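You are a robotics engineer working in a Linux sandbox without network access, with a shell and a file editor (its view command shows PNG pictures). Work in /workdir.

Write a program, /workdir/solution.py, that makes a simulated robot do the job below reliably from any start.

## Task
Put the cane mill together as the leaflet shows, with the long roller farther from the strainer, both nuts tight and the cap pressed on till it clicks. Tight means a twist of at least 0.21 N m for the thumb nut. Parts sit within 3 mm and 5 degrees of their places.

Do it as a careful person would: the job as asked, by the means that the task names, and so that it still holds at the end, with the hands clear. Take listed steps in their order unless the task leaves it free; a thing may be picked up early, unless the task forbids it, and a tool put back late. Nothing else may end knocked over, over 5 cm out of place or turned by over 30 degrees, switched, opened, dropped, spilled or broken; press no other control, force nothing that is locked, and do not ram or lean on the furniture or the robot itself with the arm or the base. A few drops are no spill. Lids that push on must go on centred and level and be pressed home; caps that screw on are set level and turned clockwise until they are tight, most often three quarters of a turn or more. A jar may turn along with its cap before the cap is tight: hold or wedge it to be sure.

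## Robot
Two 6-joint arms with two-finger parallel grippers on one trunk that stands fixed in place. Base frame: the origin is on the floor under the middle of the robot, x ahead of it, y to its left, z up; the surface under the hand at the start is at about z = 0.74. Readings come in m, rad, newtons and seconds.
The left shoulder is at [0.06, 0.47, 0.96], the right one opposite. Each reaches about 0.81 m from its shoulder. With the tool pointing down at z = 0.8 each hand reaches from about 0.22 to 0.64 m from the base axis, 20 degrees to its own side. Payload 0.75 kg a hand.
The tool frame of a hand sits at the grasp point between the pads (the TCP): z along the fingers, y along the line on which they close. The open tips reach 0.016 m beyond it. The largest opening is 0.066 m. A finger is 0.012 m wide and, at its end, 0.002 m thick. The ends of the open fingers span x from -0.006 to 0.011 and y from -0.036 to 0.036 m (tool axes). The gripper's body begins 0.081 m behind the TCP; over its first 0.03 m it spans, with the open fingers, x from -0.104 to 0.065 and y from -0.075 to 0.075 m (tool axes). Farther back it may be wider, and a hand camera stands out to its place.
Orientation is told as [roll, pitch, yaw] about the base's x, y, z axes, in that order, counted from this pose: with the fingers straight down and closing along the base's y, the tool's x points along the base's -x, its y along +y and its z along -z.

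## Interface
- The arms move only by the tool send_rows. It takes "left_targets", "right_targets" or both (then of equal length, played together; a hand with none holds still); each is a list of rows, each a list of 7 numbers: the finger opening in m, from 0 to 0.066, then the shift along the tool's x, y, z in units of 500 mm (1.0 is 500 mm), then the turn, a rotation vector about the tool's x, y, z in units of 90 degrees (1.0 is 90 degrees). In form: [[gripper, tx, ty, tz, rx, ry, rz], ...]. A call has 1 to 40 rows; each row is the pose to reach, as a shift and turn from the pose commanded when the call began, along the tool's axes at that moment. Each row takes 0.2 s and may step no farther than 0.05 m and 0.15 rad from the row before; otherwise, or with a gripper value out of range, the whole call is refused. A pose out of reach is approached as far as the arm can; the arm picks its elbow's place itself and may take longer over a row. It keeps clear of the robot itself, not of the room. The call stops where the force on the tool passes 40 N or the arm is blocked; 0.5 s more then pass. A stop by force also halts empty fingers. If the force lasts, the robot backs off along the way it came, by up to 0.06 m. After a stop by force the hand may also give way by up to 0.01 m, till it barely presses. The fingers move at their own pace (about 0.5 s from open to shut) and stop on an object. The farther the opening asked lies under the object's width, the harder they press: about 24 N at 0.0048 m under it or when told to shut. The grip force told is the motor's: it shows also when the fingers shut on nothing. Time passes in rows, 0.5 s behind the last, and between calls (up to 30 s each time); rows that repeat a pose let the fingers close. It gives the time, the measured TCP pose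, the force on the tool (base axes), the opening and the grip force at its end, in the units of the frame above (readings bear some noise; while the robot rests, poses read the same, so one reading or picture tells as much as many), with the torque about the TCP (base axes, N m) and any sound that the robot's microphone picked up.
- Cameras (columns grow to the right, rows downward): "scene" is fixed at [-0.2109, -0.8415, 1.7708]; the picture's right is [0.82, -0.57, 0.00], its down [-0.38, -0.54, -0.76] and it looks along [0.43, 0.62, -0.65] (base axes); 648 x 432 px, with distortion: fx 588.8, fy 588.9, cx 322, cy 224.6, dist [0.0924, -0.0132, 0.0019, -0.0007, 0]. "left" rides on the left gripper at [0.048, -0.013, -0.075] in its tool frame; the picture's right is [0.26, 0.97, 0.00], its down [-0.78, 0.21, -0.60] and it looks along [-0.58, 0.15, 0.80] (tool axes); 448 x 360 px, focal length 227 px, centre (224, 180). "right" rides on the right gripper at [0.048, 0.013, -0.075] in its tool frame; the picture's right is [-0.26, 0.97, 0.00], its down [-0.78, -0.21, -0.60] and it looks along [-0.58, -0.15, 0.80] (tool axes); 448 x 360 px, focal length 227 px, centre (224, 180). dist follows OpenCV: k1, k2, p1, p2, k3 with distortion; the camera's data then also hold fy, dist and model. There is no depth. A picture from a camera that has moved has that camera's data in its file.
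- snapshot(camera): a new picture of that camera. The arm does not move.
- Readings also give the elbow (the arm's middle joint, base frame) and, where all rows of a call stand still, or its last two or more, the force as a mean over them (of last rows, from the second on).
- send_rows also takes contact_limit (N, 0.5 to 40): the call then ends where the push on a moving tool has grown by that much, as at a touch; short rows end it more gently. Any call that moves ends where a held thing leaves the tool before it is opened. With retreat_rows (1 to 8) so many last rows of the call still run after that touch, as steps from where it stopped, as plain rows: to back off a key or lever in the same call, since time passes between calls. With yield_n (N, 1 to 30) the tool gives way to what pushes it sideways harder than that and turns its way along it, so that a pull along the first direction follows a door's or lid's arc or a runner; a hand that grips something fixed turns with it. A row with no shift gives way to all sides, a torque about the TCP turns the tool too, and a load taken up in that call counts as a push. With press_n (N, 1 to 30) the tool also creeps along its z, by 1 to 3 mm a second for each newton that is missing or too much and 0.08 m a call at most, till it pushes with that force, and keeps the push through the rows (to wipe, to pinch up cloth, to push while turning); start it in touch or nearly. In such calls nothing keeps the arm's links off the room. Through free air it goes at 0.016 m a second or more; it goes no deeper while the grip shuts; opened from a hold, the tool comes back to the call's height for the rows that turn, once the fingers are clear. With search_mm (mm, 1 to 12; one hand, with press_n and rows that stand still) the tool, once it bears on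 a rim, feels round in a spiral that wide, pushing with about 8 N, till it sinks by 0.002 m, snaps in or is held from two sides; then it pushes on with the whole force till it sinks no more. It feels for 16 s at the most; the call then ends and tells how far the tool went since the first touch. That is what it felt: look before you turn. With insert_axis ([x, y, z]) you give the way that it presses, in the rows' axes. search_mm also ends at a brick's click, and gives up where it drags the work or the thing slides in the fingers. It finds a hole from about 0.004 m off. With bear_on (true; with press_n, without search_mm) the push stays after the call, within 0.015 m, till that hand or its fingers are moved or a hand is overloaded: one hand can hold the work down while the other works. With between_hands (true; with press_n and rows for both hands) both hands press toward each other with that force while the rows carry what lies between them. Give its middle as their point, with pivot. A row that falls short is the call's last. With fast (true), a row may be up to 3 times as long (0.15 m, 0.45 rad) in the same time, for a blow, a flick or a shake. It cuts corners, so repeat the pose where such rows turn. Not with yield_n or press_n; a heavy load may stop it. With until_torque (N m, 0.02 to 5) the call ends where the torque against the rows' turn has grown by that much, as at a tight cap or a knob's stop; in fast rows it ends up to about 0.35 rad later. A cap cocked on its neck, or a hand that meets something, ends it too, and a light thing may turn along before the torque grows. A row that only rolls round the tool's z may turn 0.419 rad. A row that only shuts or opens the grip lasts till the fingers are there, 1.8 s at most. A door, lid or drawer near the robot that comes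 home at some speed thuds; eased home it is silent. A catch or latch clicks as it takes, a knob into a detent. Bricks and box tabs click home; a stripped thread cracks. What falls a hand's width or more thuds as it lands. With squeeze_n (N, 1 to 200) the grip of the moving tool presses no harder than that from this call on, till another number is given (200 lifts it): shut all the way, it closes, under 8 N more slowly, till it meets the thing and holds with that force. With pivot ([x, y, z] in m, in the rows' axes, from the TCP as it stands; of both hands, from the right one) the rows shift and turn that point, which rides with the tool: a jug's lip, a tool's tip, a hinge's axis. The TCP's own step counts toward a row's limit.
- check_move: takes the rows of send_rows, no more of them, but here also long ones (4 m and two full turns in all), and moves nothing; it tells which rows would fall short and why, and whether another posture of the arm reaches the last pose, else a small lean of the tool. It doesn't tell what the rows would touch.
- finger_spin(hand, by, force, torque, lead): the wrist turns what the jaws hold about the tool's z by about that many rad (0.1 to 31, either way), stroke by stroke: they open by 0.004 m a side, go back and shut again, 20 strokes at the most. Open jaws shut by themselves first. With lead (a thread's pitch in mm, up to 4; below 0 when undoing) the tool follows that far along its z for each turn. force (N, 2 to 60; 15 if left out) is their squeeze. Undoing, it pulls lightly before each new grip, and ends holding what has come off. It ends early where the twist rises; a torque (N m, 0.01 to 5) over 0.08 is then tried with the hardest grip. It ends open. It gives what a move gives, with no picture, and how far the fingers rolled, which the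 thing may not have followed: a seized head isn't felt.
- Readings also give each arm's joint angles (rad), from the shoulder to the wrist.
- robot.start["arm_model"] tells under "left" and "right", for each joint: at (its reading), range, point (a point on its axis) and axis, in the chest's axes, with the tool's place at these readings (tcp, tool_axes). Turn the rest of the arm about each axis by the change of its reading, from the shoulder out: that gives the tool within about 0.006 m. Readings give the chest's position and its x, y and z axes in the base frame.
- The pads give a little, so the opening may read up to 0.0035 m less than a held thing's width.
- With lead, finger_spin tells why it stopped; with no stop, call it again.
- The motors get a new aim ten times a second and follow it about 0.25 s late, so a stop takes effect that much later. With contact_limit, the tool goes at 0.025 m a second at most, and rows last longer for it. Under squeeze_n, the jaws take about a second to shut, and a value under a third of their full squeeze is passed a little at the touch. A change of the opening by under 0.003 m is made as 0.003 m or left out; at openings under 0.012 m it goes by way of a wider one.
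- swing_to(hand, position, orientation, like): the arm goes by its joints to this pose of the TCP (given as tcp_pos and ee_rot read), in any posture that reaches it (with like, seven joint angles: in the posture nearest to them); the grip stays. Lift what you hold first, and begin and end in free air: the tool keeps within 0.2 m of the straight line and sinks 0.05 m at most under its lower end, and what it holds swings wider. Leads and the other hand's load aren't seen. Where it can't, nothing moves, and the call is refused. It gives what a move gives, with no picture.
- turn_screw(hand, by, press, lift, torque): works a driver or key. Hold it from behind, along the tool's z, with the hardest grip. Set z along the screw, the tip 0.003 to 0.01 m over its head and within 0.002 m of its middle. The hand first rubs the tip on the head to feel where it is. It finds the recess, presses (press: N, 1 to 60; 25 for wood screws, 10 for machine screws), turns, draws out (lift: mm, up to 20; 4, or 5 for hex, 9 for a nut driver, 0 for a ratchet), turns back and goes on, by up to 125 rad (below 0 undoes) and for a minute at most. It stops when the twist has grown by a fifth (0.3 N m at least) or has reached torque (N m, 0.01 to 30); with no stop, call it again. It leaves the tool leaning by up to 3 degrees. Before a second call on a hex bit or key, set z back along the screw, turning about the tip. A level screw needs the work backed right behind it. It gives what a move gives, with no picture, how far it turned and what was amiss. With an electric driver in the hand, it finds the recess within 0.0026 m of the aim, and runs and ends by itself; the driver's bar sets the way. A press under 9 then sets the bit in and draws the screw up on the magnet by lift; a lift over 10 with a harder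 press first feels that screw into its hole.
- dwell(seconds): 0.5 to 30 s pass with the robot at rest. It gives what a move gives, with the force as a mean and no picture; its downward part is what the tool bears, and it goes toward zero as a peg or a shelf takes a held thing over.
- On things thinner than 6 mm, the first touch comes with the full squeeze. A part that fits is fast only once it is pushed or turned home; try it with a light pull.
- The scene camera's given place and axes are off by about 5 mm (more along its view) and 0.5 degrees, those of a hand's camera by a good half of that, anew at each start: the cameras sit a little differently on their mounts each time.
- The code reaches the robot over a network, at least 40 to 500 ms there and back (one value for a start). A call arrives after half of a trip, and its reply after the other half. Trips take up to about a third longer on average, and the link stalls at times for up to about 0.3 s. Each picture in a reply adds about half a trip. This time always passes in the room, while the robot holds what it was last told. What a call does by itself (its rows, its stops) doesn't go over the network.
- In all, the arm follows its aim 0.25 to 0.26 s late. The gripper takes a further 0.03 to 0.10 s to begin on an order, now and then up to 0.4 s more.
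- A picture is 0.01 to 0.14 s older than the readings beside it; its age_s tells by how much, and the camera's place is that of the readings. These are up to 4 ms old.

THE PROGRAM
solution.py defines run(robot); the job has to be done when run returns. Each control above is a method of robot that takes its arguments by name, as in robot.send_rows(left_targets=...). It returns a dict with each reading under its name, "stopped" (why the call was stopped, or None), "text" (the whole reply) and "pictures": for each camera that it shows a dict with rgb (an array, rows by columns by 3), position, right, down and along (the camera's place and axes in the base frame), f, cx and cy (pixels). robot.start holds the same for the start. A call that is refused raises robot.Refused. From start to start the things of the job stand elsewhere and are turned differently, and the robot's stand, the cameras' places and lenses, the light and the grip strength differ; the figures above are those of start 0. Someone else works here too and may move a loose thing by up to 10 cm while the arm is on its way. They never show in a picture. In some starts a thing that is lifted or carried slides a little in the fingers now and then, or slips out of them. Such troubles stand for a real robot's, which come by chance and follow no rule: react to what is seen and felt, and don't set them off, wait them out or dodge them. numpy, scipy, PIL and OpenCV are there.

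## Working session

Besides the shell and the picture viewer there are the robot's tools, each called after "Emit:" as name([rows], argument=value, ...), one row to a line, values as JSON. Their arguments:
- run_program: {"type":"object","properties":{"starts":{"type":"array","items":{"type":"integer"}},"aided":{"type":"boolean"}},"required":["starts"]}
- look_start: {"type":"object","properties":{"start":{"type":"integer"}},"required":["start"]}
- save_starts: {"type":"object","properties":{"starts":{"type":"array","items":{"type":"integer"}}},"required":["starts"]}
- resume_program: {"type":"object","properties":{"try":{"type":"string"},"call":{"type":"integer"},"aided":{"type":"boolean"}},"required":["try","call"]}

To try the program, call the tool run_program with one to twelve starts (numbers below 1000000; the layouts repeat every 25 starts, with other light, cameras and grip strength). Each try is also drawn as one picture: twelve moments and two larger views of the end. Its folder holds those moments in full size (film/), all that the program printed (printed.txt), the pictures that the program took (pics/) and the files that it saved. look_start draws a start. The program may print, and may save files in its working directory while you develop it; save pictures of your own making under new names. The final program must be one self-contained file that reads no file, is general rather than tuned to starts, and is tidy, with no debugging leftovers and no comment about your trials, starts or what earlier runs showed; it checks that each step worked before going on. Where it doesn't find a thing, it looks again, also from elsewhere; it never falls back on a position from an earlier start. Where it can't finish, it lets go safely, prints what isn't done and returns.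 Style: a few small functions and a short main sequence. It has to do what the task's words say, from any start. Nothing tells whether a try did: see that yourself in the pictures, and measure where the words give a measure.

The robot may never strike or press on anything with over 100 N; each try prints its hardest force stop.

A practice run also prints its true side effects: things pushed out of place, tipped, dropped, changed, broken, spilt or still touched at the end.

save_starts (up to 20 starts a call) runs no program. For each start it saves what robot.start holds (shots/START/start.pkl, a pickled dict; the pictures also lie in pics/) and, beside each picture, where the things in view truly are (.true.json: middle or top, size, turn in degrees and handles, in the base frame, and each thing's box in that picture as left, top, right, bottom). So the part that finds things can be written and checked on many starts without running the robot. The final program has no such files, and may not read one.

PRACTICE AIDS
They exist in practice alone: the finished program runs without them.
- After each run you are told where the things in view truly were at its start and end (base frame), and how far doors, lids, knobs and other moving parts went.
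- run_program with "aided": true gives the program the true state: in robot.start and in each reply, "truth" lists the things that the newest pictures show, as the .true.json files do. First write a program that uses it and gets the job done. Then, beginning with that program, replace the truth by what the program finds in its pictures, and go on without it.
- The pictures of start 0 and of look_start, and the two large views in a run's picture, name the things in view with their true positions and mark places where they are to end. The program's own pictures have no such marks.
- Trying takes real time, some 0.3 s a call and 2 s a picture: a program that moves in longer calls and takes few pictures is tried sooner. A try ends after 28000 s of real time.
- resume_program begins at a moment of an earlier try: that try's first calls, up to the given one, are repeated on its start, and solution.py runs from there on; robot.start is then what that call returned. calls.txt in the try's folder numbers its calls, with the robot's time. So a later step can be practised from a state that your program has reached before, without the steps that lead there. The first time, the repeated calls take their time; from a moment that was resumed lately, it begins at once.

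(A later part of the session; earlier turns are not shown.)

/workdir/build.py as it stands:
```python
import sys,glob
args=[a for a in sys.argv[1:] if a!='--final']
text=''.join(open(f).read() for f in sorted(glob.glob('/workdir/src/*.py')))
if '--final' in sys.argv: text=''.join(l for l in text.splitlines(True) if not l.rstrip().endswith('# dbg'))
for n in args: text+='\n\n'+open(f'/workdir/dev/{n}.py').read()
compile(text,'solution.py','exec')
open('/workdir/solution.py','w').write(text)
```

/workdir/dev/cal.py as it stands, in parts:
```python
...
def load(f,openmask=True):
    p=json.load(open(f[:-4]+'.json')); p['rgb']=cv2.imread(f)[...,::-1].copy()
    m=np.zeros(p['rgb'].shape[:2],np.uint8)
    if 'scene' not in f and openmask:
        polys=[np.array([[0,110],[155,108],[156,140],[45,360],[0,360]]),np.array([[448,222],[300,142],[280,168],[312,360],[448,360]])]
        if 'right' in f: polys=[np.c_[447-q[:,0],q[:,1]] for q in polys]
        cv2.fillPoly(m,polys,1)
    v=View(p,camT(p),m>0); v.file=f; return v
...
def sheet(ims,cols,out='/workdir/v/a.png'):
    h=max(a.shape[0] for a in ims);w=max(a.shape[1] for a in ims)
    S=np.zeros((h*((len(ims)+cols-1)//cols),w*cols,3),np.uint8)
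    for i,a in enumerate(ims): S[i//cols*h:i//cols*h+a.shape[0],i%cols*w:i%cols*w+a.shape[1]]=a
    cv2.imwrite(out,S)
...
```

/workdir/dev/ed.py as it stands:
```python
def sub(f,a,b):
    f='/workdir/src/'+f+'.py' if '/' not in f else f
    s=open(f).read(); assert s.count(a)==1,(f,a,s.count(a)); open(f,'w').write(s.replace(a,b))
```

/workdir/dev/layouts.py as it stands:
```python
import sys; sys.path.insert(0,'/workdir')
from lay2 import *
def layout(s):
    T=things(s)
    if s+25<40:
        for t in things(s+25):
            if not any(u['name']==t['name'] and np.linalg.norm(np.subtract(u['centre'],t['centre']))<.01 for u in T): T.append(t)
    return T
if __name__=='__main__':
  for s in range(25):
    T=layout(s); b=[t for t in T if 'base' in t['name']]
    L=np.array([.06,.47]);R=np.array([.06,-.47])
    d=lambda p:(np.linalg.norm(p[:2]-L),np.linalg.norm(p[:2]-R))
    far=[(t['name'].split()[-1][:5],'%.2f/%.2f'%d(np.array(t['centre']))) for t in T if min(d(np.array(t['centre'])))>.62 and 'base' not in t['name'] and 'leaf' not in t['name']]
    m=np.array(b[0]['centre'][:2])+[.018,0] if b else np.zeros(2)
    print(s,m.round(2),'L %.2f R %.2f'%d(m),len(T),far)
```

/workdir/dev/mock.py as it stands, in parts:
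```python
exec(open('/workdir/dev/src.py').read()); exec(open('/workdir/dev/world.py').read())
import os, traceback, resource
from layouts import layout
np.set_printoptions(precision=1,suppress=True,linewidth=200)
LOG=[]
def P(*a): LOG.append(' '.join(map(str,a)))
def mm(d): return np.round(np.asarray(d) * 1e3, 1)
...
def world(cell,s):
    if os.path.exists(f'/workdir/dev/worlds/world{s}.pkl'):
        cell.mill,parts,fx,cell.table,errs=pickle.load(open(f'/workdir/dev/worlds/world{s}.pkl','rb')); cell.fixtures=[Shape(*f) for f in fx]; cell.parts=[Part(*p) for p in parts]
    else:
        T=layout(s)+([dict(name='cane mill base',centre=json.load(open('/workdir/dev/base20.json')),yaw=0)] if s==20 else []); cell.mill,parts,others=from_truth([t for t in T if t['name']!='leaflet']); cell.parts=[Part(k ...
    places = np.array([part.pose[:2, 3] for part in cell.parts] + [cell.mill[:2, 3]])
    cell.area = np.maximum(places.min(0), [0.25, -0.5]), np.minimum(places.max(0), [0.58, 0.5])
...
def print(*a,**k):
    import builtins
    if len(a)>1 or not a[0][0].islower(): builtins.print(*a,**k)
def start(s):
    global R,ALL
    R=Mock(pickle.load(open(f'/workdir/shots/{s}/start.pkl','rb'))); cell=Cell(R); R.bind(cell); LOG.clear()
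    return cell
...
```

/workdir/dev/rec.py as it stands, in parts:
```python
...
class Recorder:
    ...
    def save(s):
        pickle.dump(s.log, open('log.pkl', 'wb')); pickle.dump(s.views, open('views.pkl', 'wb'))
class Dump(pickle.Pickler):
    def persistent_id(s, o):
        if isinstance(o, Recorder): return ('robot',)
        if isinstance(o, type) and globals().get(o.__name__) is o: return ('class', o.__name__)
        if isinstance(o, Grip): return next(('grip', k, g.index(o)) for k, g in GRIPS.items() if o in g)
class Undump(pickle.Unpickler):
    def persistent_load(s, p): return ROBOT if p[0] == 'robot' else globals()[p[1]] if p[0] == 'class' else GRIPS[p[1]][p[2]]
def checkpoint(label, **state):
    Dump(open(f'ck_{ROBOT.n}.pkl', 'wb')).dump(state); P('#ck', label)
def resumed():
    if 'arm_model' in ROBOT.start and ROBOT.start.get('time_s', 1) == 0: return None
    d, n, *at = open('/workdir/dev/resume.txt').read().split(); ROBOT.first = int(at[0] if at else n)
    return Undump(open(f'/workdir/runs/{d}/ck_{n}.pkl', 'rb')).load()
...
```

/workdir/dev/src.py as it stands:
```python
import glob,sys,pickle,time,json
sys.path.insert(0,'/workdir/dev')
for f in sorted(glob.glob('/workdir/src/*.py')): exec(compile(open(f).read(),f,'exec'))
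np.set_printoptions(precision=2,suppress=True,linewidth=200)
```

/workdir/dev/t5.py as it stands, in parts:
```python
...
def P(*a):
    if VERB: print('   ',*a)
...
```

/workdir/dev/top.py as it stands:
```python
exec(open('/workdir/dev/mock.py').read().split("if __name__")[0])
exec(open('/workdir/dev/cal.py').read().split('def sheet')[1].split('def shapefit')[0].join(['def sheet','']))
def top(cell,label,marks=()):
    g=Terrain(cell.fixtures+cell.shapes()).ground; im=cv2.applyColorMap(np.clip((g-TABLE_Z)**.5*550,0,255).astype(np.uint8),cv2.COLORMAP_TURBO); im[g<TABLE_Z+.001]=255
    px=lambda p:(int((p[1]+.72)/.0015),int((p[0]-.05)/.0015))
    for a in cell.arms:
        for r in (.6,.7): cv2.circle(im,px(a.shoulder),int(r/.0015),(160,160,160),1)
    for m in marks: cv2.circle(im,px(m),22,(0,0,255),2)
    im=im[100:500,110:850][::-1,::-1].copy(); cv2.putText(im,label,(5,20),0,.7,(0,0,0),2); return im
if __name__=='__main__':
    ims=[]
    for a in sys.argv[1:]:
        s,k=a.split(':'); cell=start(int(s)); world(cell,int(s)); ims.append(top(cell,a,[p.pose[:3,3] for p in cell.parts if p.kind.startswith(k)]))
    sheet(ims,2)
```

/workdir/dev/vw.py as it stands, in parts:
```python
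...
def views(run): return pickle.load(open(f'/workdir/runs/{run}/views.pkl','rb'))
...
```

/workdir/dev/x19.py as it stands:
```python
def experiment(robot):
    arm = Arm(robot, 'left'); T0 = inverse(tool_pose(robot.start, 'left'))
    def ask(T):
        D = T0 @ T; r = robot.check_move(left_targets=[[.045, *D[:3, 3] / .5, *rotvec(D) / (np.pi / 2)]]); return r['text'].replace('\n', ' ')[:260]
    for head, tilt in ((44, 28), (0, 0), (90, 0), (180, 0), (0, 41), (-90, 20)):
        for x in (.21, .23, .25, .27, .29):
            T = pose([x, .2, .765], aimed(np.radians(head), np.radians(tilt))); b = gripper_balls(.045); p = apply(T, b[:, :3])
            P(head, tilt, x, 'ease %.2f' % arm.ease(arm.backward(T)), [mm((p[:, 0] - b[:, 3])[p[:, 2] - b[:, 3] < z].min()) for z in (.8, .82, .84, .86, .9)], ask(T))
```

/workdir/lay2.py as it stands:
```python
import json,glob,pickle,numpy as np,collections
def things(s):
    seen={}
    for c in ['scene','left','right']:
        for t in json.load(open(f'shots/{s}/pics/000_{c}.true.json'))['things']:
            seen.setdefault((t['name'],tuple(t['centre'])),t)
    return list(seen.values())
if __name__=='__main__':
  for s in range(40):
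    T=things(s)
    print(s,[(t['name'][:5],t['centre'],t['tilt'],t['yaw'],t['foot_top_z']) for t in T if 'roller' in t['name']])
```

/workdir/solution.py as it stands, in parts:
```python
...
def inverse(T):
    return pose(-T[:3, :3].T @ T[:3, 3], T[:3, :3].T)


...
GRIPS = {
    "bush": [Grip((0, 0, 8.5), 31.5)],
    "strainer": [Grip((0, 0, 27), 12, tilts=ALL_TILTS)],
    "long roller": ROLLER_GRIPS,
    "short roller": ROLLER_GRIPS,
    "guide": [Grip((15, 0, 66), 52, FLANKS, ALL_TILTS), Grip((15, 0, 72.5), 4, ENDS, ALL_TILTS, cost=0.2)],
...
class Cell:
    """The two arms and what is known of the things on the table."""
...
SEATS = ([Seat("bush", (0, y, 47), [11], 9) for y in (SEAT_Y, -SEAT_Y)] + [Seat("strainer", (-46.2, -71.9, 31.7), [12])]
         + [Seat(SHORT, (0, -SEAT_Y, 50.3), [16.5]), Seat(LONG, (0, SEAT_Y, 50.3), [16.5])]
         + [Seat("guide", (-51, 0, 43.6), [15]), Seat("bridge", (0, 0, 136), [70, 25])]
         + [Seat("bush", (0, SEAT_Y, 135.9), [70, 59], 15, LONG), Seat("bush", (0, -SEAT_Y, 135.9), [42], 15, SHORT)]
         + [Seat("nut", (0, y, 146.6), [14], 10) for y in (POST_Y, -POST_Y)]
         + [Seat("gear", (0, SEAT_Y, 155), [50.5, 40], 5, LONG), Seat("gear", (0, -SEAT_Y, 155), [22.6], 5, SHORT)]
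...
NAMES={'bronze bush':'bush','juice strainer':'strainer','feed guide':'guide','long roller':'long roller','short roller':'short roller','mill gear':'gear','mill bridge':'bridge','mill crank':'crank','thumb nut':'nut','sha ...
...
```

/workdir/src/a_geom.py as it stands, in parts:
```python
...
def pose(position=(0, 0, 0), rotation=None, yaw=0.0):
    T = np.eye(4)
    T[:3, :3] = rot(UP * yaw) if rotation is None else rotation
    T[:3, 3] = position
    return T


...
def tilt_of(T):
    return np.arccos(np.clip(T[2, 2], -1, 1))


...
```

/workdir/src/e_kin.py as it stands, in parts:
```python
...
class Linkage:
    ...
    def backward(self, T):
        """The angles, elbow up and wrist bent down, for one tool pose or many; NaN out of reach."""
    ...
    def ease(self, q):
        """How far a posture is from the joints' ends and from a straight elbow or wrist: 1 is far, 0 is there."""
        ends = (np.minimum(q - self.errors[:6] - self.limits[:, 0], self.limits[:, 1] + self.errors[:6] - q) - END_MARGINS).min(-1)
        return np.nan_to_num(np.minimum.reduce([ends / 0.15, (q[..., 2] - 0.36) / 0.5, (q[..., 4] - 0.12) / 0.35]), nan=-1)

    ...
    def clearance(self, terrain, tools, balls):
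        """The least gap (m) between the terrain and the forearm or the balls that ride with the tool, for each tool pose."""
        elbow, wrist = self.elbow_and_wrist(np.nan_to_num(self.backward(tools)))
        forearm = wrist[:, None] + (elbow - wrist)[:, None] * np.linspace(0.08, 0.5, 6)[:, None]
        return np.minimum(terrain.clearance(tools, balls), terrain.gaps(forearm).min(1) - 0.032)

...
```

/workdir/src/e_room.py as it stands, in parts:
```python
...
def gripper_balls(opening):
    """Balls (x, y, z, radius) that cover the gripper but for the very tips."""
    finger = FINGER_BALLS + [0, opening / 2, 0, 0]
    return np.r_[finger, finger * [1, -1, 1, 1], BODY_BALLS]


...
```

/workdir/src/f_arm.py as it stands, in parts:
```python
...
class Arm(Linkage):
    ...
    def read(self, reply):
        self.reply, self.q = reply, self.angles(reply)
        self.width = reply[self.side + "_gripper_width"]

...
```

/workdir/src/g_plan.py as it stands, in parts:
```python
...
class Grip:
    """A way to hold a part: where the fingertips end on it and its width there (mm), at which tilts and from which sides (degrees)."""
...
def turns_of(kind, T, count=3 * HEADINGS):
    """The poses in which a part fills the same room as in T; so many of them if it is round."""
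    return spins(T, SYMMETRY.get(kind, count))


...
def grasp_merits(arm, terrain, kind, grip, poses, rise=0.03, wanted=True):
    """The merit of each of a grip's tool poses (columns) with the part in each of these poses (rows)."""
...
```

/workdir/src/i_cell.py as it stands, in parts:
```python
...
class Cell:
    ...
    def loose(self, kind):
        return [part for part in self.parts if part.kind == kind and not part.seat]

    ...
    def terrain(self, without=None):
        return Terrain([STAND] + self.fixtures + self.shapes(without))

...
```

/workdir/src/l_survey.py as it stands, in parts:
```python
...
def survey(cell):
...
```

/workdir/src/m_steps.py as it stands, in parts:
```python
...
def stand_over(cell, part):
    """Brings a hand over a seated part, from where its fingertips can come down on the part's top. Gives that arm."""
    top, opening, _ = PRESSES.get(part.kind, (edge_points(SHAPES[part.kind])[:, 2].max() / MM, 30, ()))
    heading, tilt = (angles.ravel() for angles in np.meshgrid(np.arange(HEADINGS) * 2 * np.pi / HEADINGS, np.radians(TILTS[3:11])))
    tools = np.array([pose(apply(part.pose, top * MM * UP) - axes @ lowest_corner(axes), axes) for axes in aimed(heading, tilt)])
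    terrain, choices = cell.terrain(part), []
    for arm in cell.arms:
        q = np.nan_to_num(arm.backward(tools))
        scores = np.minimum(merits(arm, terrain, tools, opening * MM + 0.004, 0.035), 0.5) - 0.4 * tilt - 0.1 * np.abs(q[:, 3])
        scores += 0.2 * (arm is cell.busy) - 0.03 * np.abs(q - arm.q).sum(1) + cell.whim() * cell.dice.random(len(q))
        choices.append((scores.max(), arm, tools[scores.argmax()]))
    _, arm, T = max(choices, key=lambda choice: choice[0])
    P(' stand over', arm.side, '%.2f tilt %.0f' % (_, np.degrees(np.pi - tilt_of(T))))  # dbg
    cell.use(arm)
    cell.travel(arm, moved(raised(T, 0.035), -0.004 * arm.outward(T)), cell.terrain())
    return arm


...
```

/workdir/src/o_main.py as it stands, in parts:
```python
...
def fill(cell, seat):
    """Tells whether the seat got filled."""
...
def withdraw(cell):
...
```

```bash
cd /workdir && python - <<'EOF'
import sys; sys.path.insert(0,'/workdir/dev')
from ed import sub
sub('/workdir/dev/layouts.py','''    if s+25<40:
        for t in things(s+25):''','''    import os
    for o in (25,50):
      if os.path.exists(f'/workdir/shots/{s+o}'):
        for t in things(s+o):''')
sub('/workdir/dev/mock.py','''layout(s)+([dict(name='cane mill base',centre=json.load(open('/workdir/dev/base20.json')),yaw=0)] if s==20 else [])''','''layout(s)+([dict(name='cane mill base',centre=[.502,.05,.8],yaw=0)] if not any('base' in t['name'] for t in layout(s)) else [])''')
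from layouts import *
for s in (17,20): print(s,len(layout(s)),[t['centre'] for t in layout(s) if 'base' in t['name']])
EOF
cat > dev/all.sh <<'EOF'
export OMP_NUM_THREADS=1 OPENBLAS_NUM_THREADS=1
cd /workdir; echo "$@" | tr ' ' '\n' | timeout 570 xargs -P2 -I{} sh -c 'python dev/mock.py {} > /tmp/out{}.txt 2>&1'
for s in "$@"; do cut -c1-170 /tmp/out$s.txt | sed 's/survey.*missing \[\]//; s/calls.*cpu/cpu/'; done
EOF
sh dev/all.sh 0 3 4 6 9 11 18 24 2 7
```

```text
17 17 [[0.402, 0.0, 0.82]]
20 17 [[0.502, 0.05, 0.82]]
## 0  FAILED nut sim 1550 cpu 48 MB 260
   ===== bridge left RELAY score 0.49 w 33.0 from [451.4 291.4 741.5] tilts [10, 10] t 575
   SETBACK no nut is within reach @nut left seat score 
## 3  sim 1851 cpu 41 MB 257
   ===== strainer right seat score 0.17 w 12.0 from [630.1 -31.2 738.6] tilts [44, 44] t 425
   ===== bridge left RELAY score 0.40 w 48.0 from [385.7 197.2 740.7] tilts [1, 0] t 657
## 4  sim 1774 cpu 46 MB 257
   ===== gear right RELAY score 0.17 w 26.0 from [629.9  -8.7 739.9] tilts [54, 54] t 183
## 6  sim 1746 cpu 41 MB 256
## 9  sim 1735 cpu 36 MB 256
   ===== bridge left RELAY score 0.48 w 33.0 from [453. 323. 740.] tilts [0, 0] t 621
## 11  sim 2042 cpu 68 MB 262
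   !! overloaded 14.1 by 0.03 @short roller right s
   ===== long roller left RELAY score 0.30 w 47.5 from [554.9 110.5 752.6] tilts [44, 15] t 240
   ===== bridge left RELAY score 0.37 w 48.0 from [486.3 312.6 740.2] tilts [0, 0] t 685
   ===== nut left RELAY score 0.43 w 30.0 from [409.9 310.3 738.7] tilts [0, 0] t 1458
## 18  sim 2023 cpu 52 MB 258
   ===== short roller left RELAY score 0.34 w 47.5 from [583.7 100.8 762.4] tilts [33, 30] t 240
   ===== guide right RELAY score 0.48 w 4.0 from [ 587.  -178.8  741. ] tilts [10, 10] t 471
   ===== bridge left RELAY score 0.48 w 48.0 from [397.  279.3 742.1] tilts [0, 0] t 696
## 24  sim 1963 cpu 63 MB 259
   ===== long roller left RELAY score 0.44 w 47.5 from [540.8 178.1 755.8] tilts [50, 30] t 535
   ===== bridge left RELAY score 0.29 w 33.0 from [680.3 122.8 740.6] tilts [47, 47] t 764
## 2  sim 1777 cpu 60 MB 257
   ===== short roller right RELAY score 0.44 w 15.6 from [640.1 -35.8 741. ] tilts [47, 47] t 458
## 7  sim 1752 cpu 36 MB 256
```

```bash
cd /workdir && python - <<'EOF'
import sys; sys.path.insert(0,'/workdir/dev')
from ed import sub
sub('e_kin','[0.1, 0.01, 0.1, 0.1, 0.1, 0.1]','[0.1, 0, 0.1, 0.1, 0.1, 0.1]')
sub('g_plan','(arm.clearance(terrain, tools[near], gripper_balls(opening)) - 0.001) / 0.008','arm.clearance(terrain, tools[near], gripper_balls(opening)) / 0.009')
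EOF
sh dev/all.sh 0 1 5 8 10 12 13 14 15 16 17 19 20 21 22 23
```

```text
## 0  FAILED nut sim 1517 cpu 45 MB 258
   SETBACK no nut is within reach @nut left seat score 
## 1  sim 1732 cpu 36 MB 257
## 5  sim 1790 cpu 42 MB 257
## 8  sim 1708 cpu 38 MB 256
## 10  sim 1745 cpu 37 MB 256
## 12  sim 1808 cpu 48 MB 257
   ===== long roller left RELAY score 0.45 w 47.5 from [676.5 146.5 739.2] tilts [35, 35] t 536
   ===== guide left RELAY score 0.44 w 4.0 from [639.1  53.  741.1] tilts [40, 40] t 628
## 13  sim 1746 cpu 39 MB 256
## 14  sim 1809 cpu 40 MB 256
## 15  sim 1778 cpu 39 MB 256
## 16  sim 1631 cpu 35 MB 256
## 17  sim 1702 cpu 40 MB 256
## 19  FAILED bridge sim 1883 cpu 67 MB 259
   ===== short roller left RELAY score 0.22 w 15.6 from [680.9  85.5 739.6] tilts [53, 53] t 244
   SETBACK no bridge is within reach @guide left seat scor
## 20  FAILED guide sim 1771 cpu 39 MB 257
   SETBACK no guide is within reach @long roller left sea
## 21  sim 1921 cpu 49 MB 257
   !! limit [-0.8  0.8  0.8  0.2  2.2  0.3] @guide left seat scor
   ===== bridge left RELAY score 0.28 w 33.0 from [567.7 404.5 736.5] tilts [0, 0] t 669
## 22  sim 1795 cpu 35 MB 256
## 23  sim 1756 cpu 40 MB 256
   !! overloaded 13.8 by 0.05 @long roller left sea
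```

```bash
cd /workdir && cat > /tmp/q.py <<'EOF'
exec(open('/workdir/dev/top.py').read().split("if __name__")[0])
np.set_printoptions(precision=2)
def report(cell,p):
    ter=cell.terrain(p)
    for arm in cell.arms:
        for g in GRIPS[p.kind]:
            S=turns_of(p.kind,p.pose); m=grasp_merits(arm,ter,p.kind,g,S); i,k=np.unravel_index(m.argmax(),m.shape); T=S[i]@g.tools[k]
            print(arm.side,mm(g.width),'%.2f'%m.max(),'ease %.2f'%arm.ease(arm.backward(T)),'cl',mm(arm.clearance(ter,T[None],gripper_balls(g.opening))),'tilt %.0f'%(180-np.degrees(tilt_of(T))),arm.backward(T))
cell=start(0); world(cell,0); p=[p for p in cell.loose('nut') if p.pose[0,3]>.5][0]; report(cell,p); print(p.pose[:3,3],cell.mill[:3,3])
cell=start(20); world(cell,20); p=cell.loose('guide')[0]; report(cell,p)
sheet([top(cell,'20',[p.pose[:3,3]])],1)
EOF
python /tmp/q.py; grep -B8 -A3 "!! overl" /tmp/mock23.txt | cut -c1-150 | head -20;  grep -B6 "!! limit" /tmp/mock21.txt | cut -c1-150 | head -8
```

```text
===== long roller left seat score 0.63 w 15.6 from [621.  45. 740.] tilts [70, 70] t 506
 travel risk 1.7 36 1
 see [   0.     0.     0.     0.     0.  -785.4] f 0.80
 see [0. 0. 0. 0. 0. 0.] f 0.80
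 grasp err [-0.  0. -0.  0.  0.  0.]
 lift moment 12.9
 goal merit 0.42
 travel risk 1.7 24 3
!! overloaded 13.8 by 0.05
!! overloaded 13.8 by 0.05
!! overloaded 13.8 by 0.05
!! overloaded 13.8 by 0.05
!! overloaded 13.8 by 0.05
!! overloaded 13.7 by 0.05
!! overloaded 13.7 by 0.05
!! overloaded 13.6 by 0.05
!! overloaded 13.6 by 0.04
!! overloaded 13.5 by 0.04
!! overloaded 13.5 by 0.04
!! overloaded 13.4 by 0.04
 see [0. 0. 0. 0. 0. 0.] f 0.80
 see [0. 0. 0. 0. 0. 0.] f 0.80
 grasp err [ 0.  -0.  -0.   0.9  1.8 -0.6]
 lift moment 8.3
 goal merit 0.50
 travel risk 9.9 46 14
!! limit [-0.8  0.8  0.8  0.2  2.2  0.3]
!! limit [-0.8  0.8  0.8  0.2  2.2  0.3]Traceback (most recent call last):
  File "/tmp/q.py", line 1, in <module>
    exec(open('/workdir/dev/top.py').read().split("if __name__")[0])
    ~~~~^^^^^^^^^^^^^^^^^^^^^^^^^^^^^^^^^^^^^^^^^^^^^^^^^^^^^^^^^^^^
  File "<string>", line 1
    exec(open('/workdir/dev/mock.py').read().split("
                                                   ^
SyntaxError: unterminated string literal (detected at line 1)
```

View /workdir/v/a.png

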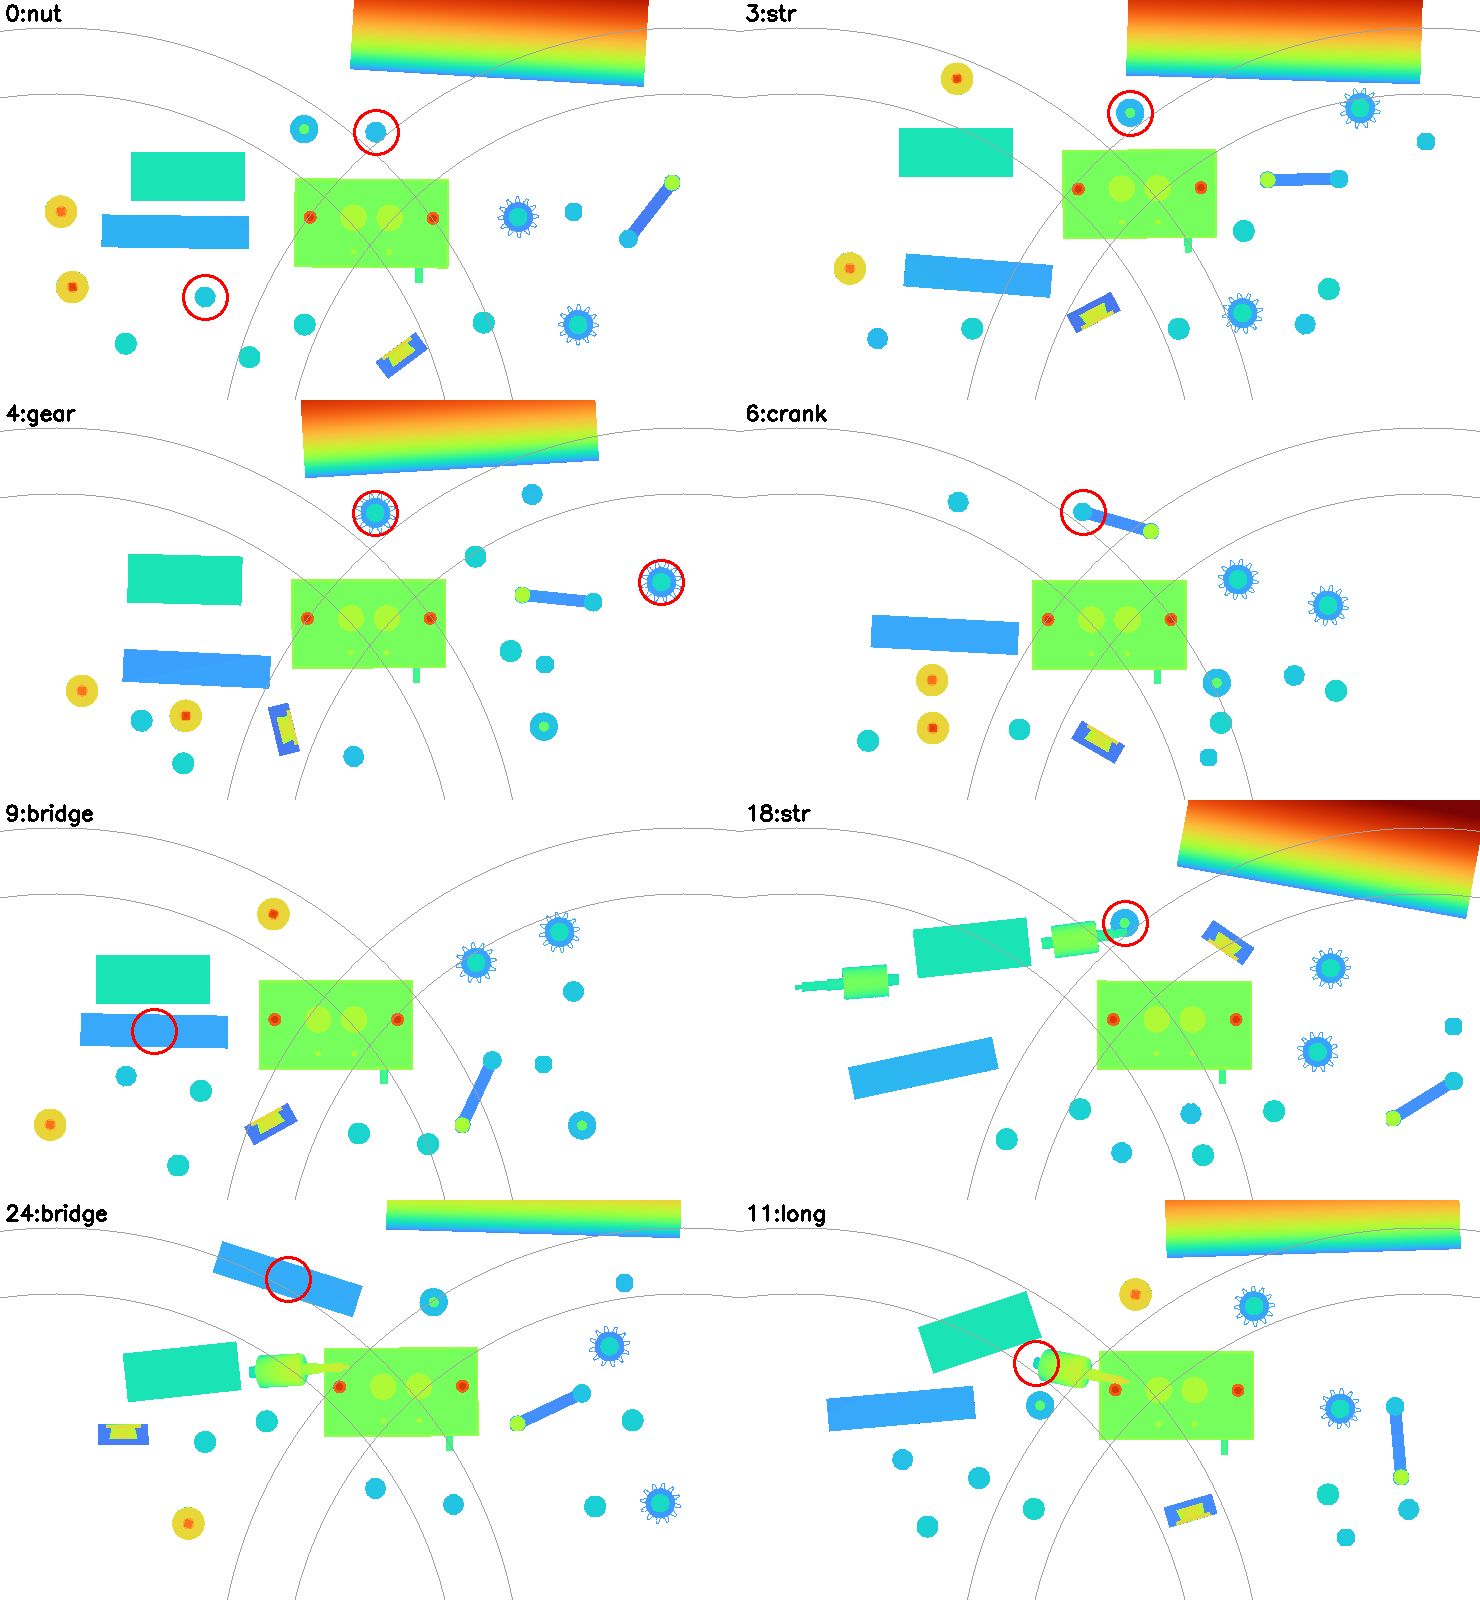

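```bash
cd /workdir && sed -i '1s/.*/exec(open("\/workdir\/dev\/top.py").read().split("\\nif __name__")[0])/' /tmp/q.py && python /tmp/q.py && python -c "
import cv2; a=cv2.imread('/workdir/v/a.png'); cv2.imwrite('/workdir/v/b.png',cv2.resize(a,None,fx=.7,fy=.7))"
```

```text
left 30.0 -0.21 ease -0.21 cl [-88.] tilt 80 [-0.66  1.25  1.08 -2.74  0.62  2.85]
left 30.0 -0.21 ease -0.21 cl [-6.4] tilt 58 [-0.57  1.25  0.75 -1.2   0.6   1.53]
left 30.0 -1.00 ease -1.00 cl [-182.8] tilt 120 [-0.91   nan   nan   nan   nan   nan]
right 30.0 -0.08 ease -0.03 cl [-0.7] tilt 47 [ 0.58  1.23  0.72  0.8   0.64 -1.14]
right 30.0 -0.08 ease 0.07 cl [-0.7] tilt 42 [ 0.61  1.21  0.68  0.56  0.66 -0.85]
right 30.0 -1.00 ease -1.00 cl [-182.8] tilt 120 [0.93  nan  nan  nan  nan  nan]
[ 0.6  -0.01  0.74] [ 0.47 -0.    0.74]
left 52.0 0.03 ease 0.03 cl [10.8] tilt 60 [-0.73  1.22  0.65  1.1   0.71 -1.41]
left 4.0 -1.00 ease -1.00 cl [58.6] tilt 48 [-0.36   nan   nan   nan   nan   nan]
right 52.0 -1.00 ease -1.00 cl [55.6] tilt 48 [0.61  nan  nan  nan  nan  nan]
right 4.0 -1.00 ease -1.00 cl [58.6] tilt 48 [0.85  nan  nan  nan  nan  nan]
```

View /workdir/v/b.png

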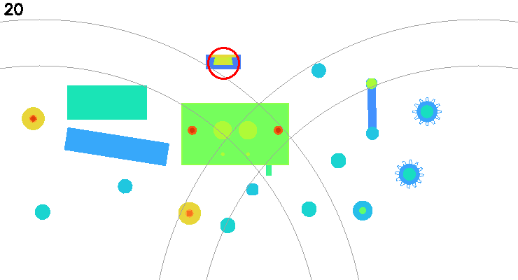

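```bash
cd /workdir && python - <<'EOF'
import sys; sys.path.insert(0,'/workdir/dev')
from ed import sub
sub('g_plan','arm.clearance(terrain, tools[near], gripper_balls(opening)) / 0.009','(arm.clearance(terrain, tools[near], gripper_balls(opening)) + 0.002) / 0.011')
sub('g_plan','''(0, 180)), Grip((15, 0, 72.5), 4, TILTS, (90, 270), 0.2)],''','''(0, 180)), Grip((15, 0, 72.5), 4, TILTS, (90, 270), 0.2),
              Grip((15, 0, 72), 52, range(44, 80, 3), (0, 180), 1)],''')
sub('g_plan','turn > 5 and all(grasp_merits(arm, terrain, part.kind, grip, turns_of(part.kind, part.pose)).max() < 0.3','turn > 4 and all(grasp_merits(arm, terrain, part.kind, grip, turns_of(part.kind, part.pose)).max() < 0.4')
sub('f_arm','''        return np.where(np.abs(q - self.wanted) > 0.0003, np.sign(q - self.wanted), self.heading)
''','''        heading = np.where(np.abs(q - self.wanted) > 0.0003, np.sign(q - self.wanted), self.heading)
        return np.maximum(heading, [-1, 1 if self.burden and self.steepest > -np.inf else -1, -1, -1, -1, -1])
''')
sub('f_arm','''            rising = (heading[1] < 0) * (1e5 if self.steepest > -np.inf else 40)
''','''            rising = 1e5 if q[1] < min(self.steepest, self.wanted[1]) - 0.0003 else 40 * (heading[1] < 0)
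''')
EOF
sh dev/all.sh 0 20 23 3 6 10 16 1
```

```text
## 0  sim 1756 cpu 42 MB 257
   ===== nut right RELAY score 0.09 w 30.0 from [600.9  -9.4 738.1] tilts [44, 44] t 184
## 20  sim 1836 cpu 38 MB 256
   ===== guide left RELAY score 0.11 w 52.0 from [664.  76. 740.] tilts [65, 65] t 234
## 23  sim 1753 cpu 37 MB 256
   !! overloaded 12.6 by 0.03 @long roller left sea
## 3  sim 1846 cpu 38 MB 257
   ===== bridge left RELAY score 0.42 w 48.0 from [385.7 197.2 740.7] tilts [15, 15] t 657
## 6  sim 1748 cpu 37 MB 256
## 10  sim 1741 cpu 35 MB 256
## 16  sim 1630 cpu 35 MB 256
## 1  sim 1727 cpu 35 MB 257
```

```bash
cd /workdir && ls runs/036_start6/pics | head -4; ls runs/036_start6; head -3 runs/036_start6/calls.txt; cp dev/aid.py dev/aid_old.py; cat > dev/aid.py <<'EOF'
def note(what, arm, v, kind, T, f, c):
    ROBOT.views.append(dict(what=what, call=getattr(v, 'call', ROBOT.n), side=arm.side, q=v.q, camera=v.camera, mount=arm.mount, errors=arm.errors, width=arm.width, kind=kind, T=T, f=f,
                            placed=[(p.kind, inverse(c.mill) @ p.pose) for p in c.parts if p.seat]))
def truth(part, near=None):
    T = [t for t in ROBOT.truth if NAMES.get(t['name']) == part.kind]
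    if T:
        t = min(T, key=lambda t: np.linalg.norm(t['centre'] - (part.pose if near is None else near)[:3, 3])); P('  TRUTH', t['centre'], t['yaw'], t.get('tilt'), t['foot_top_z'])
class TimeUp(Exception): pass
def job(robot, minutes, setbacks=4, last=len(SEATS)):
    global MOST_SETBACKS, advance
    MOST_SETBACKS = setbacks; t0 = time.time(); st = resumed(); cell, first = (st['cell'], st['k']) if st else (Cell(robot), 0); plain = advance
    def advance(cell, seat):
        if time.time() - t0 > 60 * minutes or os.path.exists('/workdir/dev/stop'): raise TimeUp
        if cell.area is not None: checkpoint('%d real %.0f' % (SEATS.index(seat), time.time() - t0), cell=cell, k=SEATS.index(seat)); robot.save()
        return plain(cell, seat)
    try:
        for k in range(first, last):
            if not fill(cell, SEATS[k]): print('FAILED', k, SEATS[k].kind); break
        else: print('ALL DONE')
    except TimeUp: print('time up at', k)
    withdraw(cell)
EOF
python - <<'EOF'
import sys; sys.path.insert(0,'/workdir/dev')
from ed import sub
sub('/workdir/dev/rec.py','''        if isinstance(o, Grip): return next(('grip', k, g.index(o)) for k, g in GRIPS.items() if o in g)''','''        if isinstance(o, Grip): return next(('grip', k, g.index(o)) for k, g in GRIPS.items() if o in g)
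        if isinstance(o, Seat): return ('seat', SEATS.index(o))''')
sub('/workdir/dev/rec.py','''if p[0] == 'class' else GRIPS''','''if p[0] == 'class' else SEATS[p[1]] if p[0] == 'seat' else GRIPS''')
EOF
echo 'def experiment(r): job(r, 95)' > dev/x21.py; python build.py rec world aid x21; rm -f dev/stop
python -m pyflakes solution.py 2>&1 | head
```

```text
781_right.json
781_right.png
794_right.json
794_right.png
calls.txt
ck_718.pkl
ck_735.pkl
ck_749.pkl
ck_765.pkl
ck_777.pkl
dbg.txt
film
film.png
log.pkl
pics
printed.txt
solution.py
views.pkl
1 4.8 s send_rows
2 6.5 s send_rows
3 12.2 s send_rows
python3.13: No module named pyflakes
```

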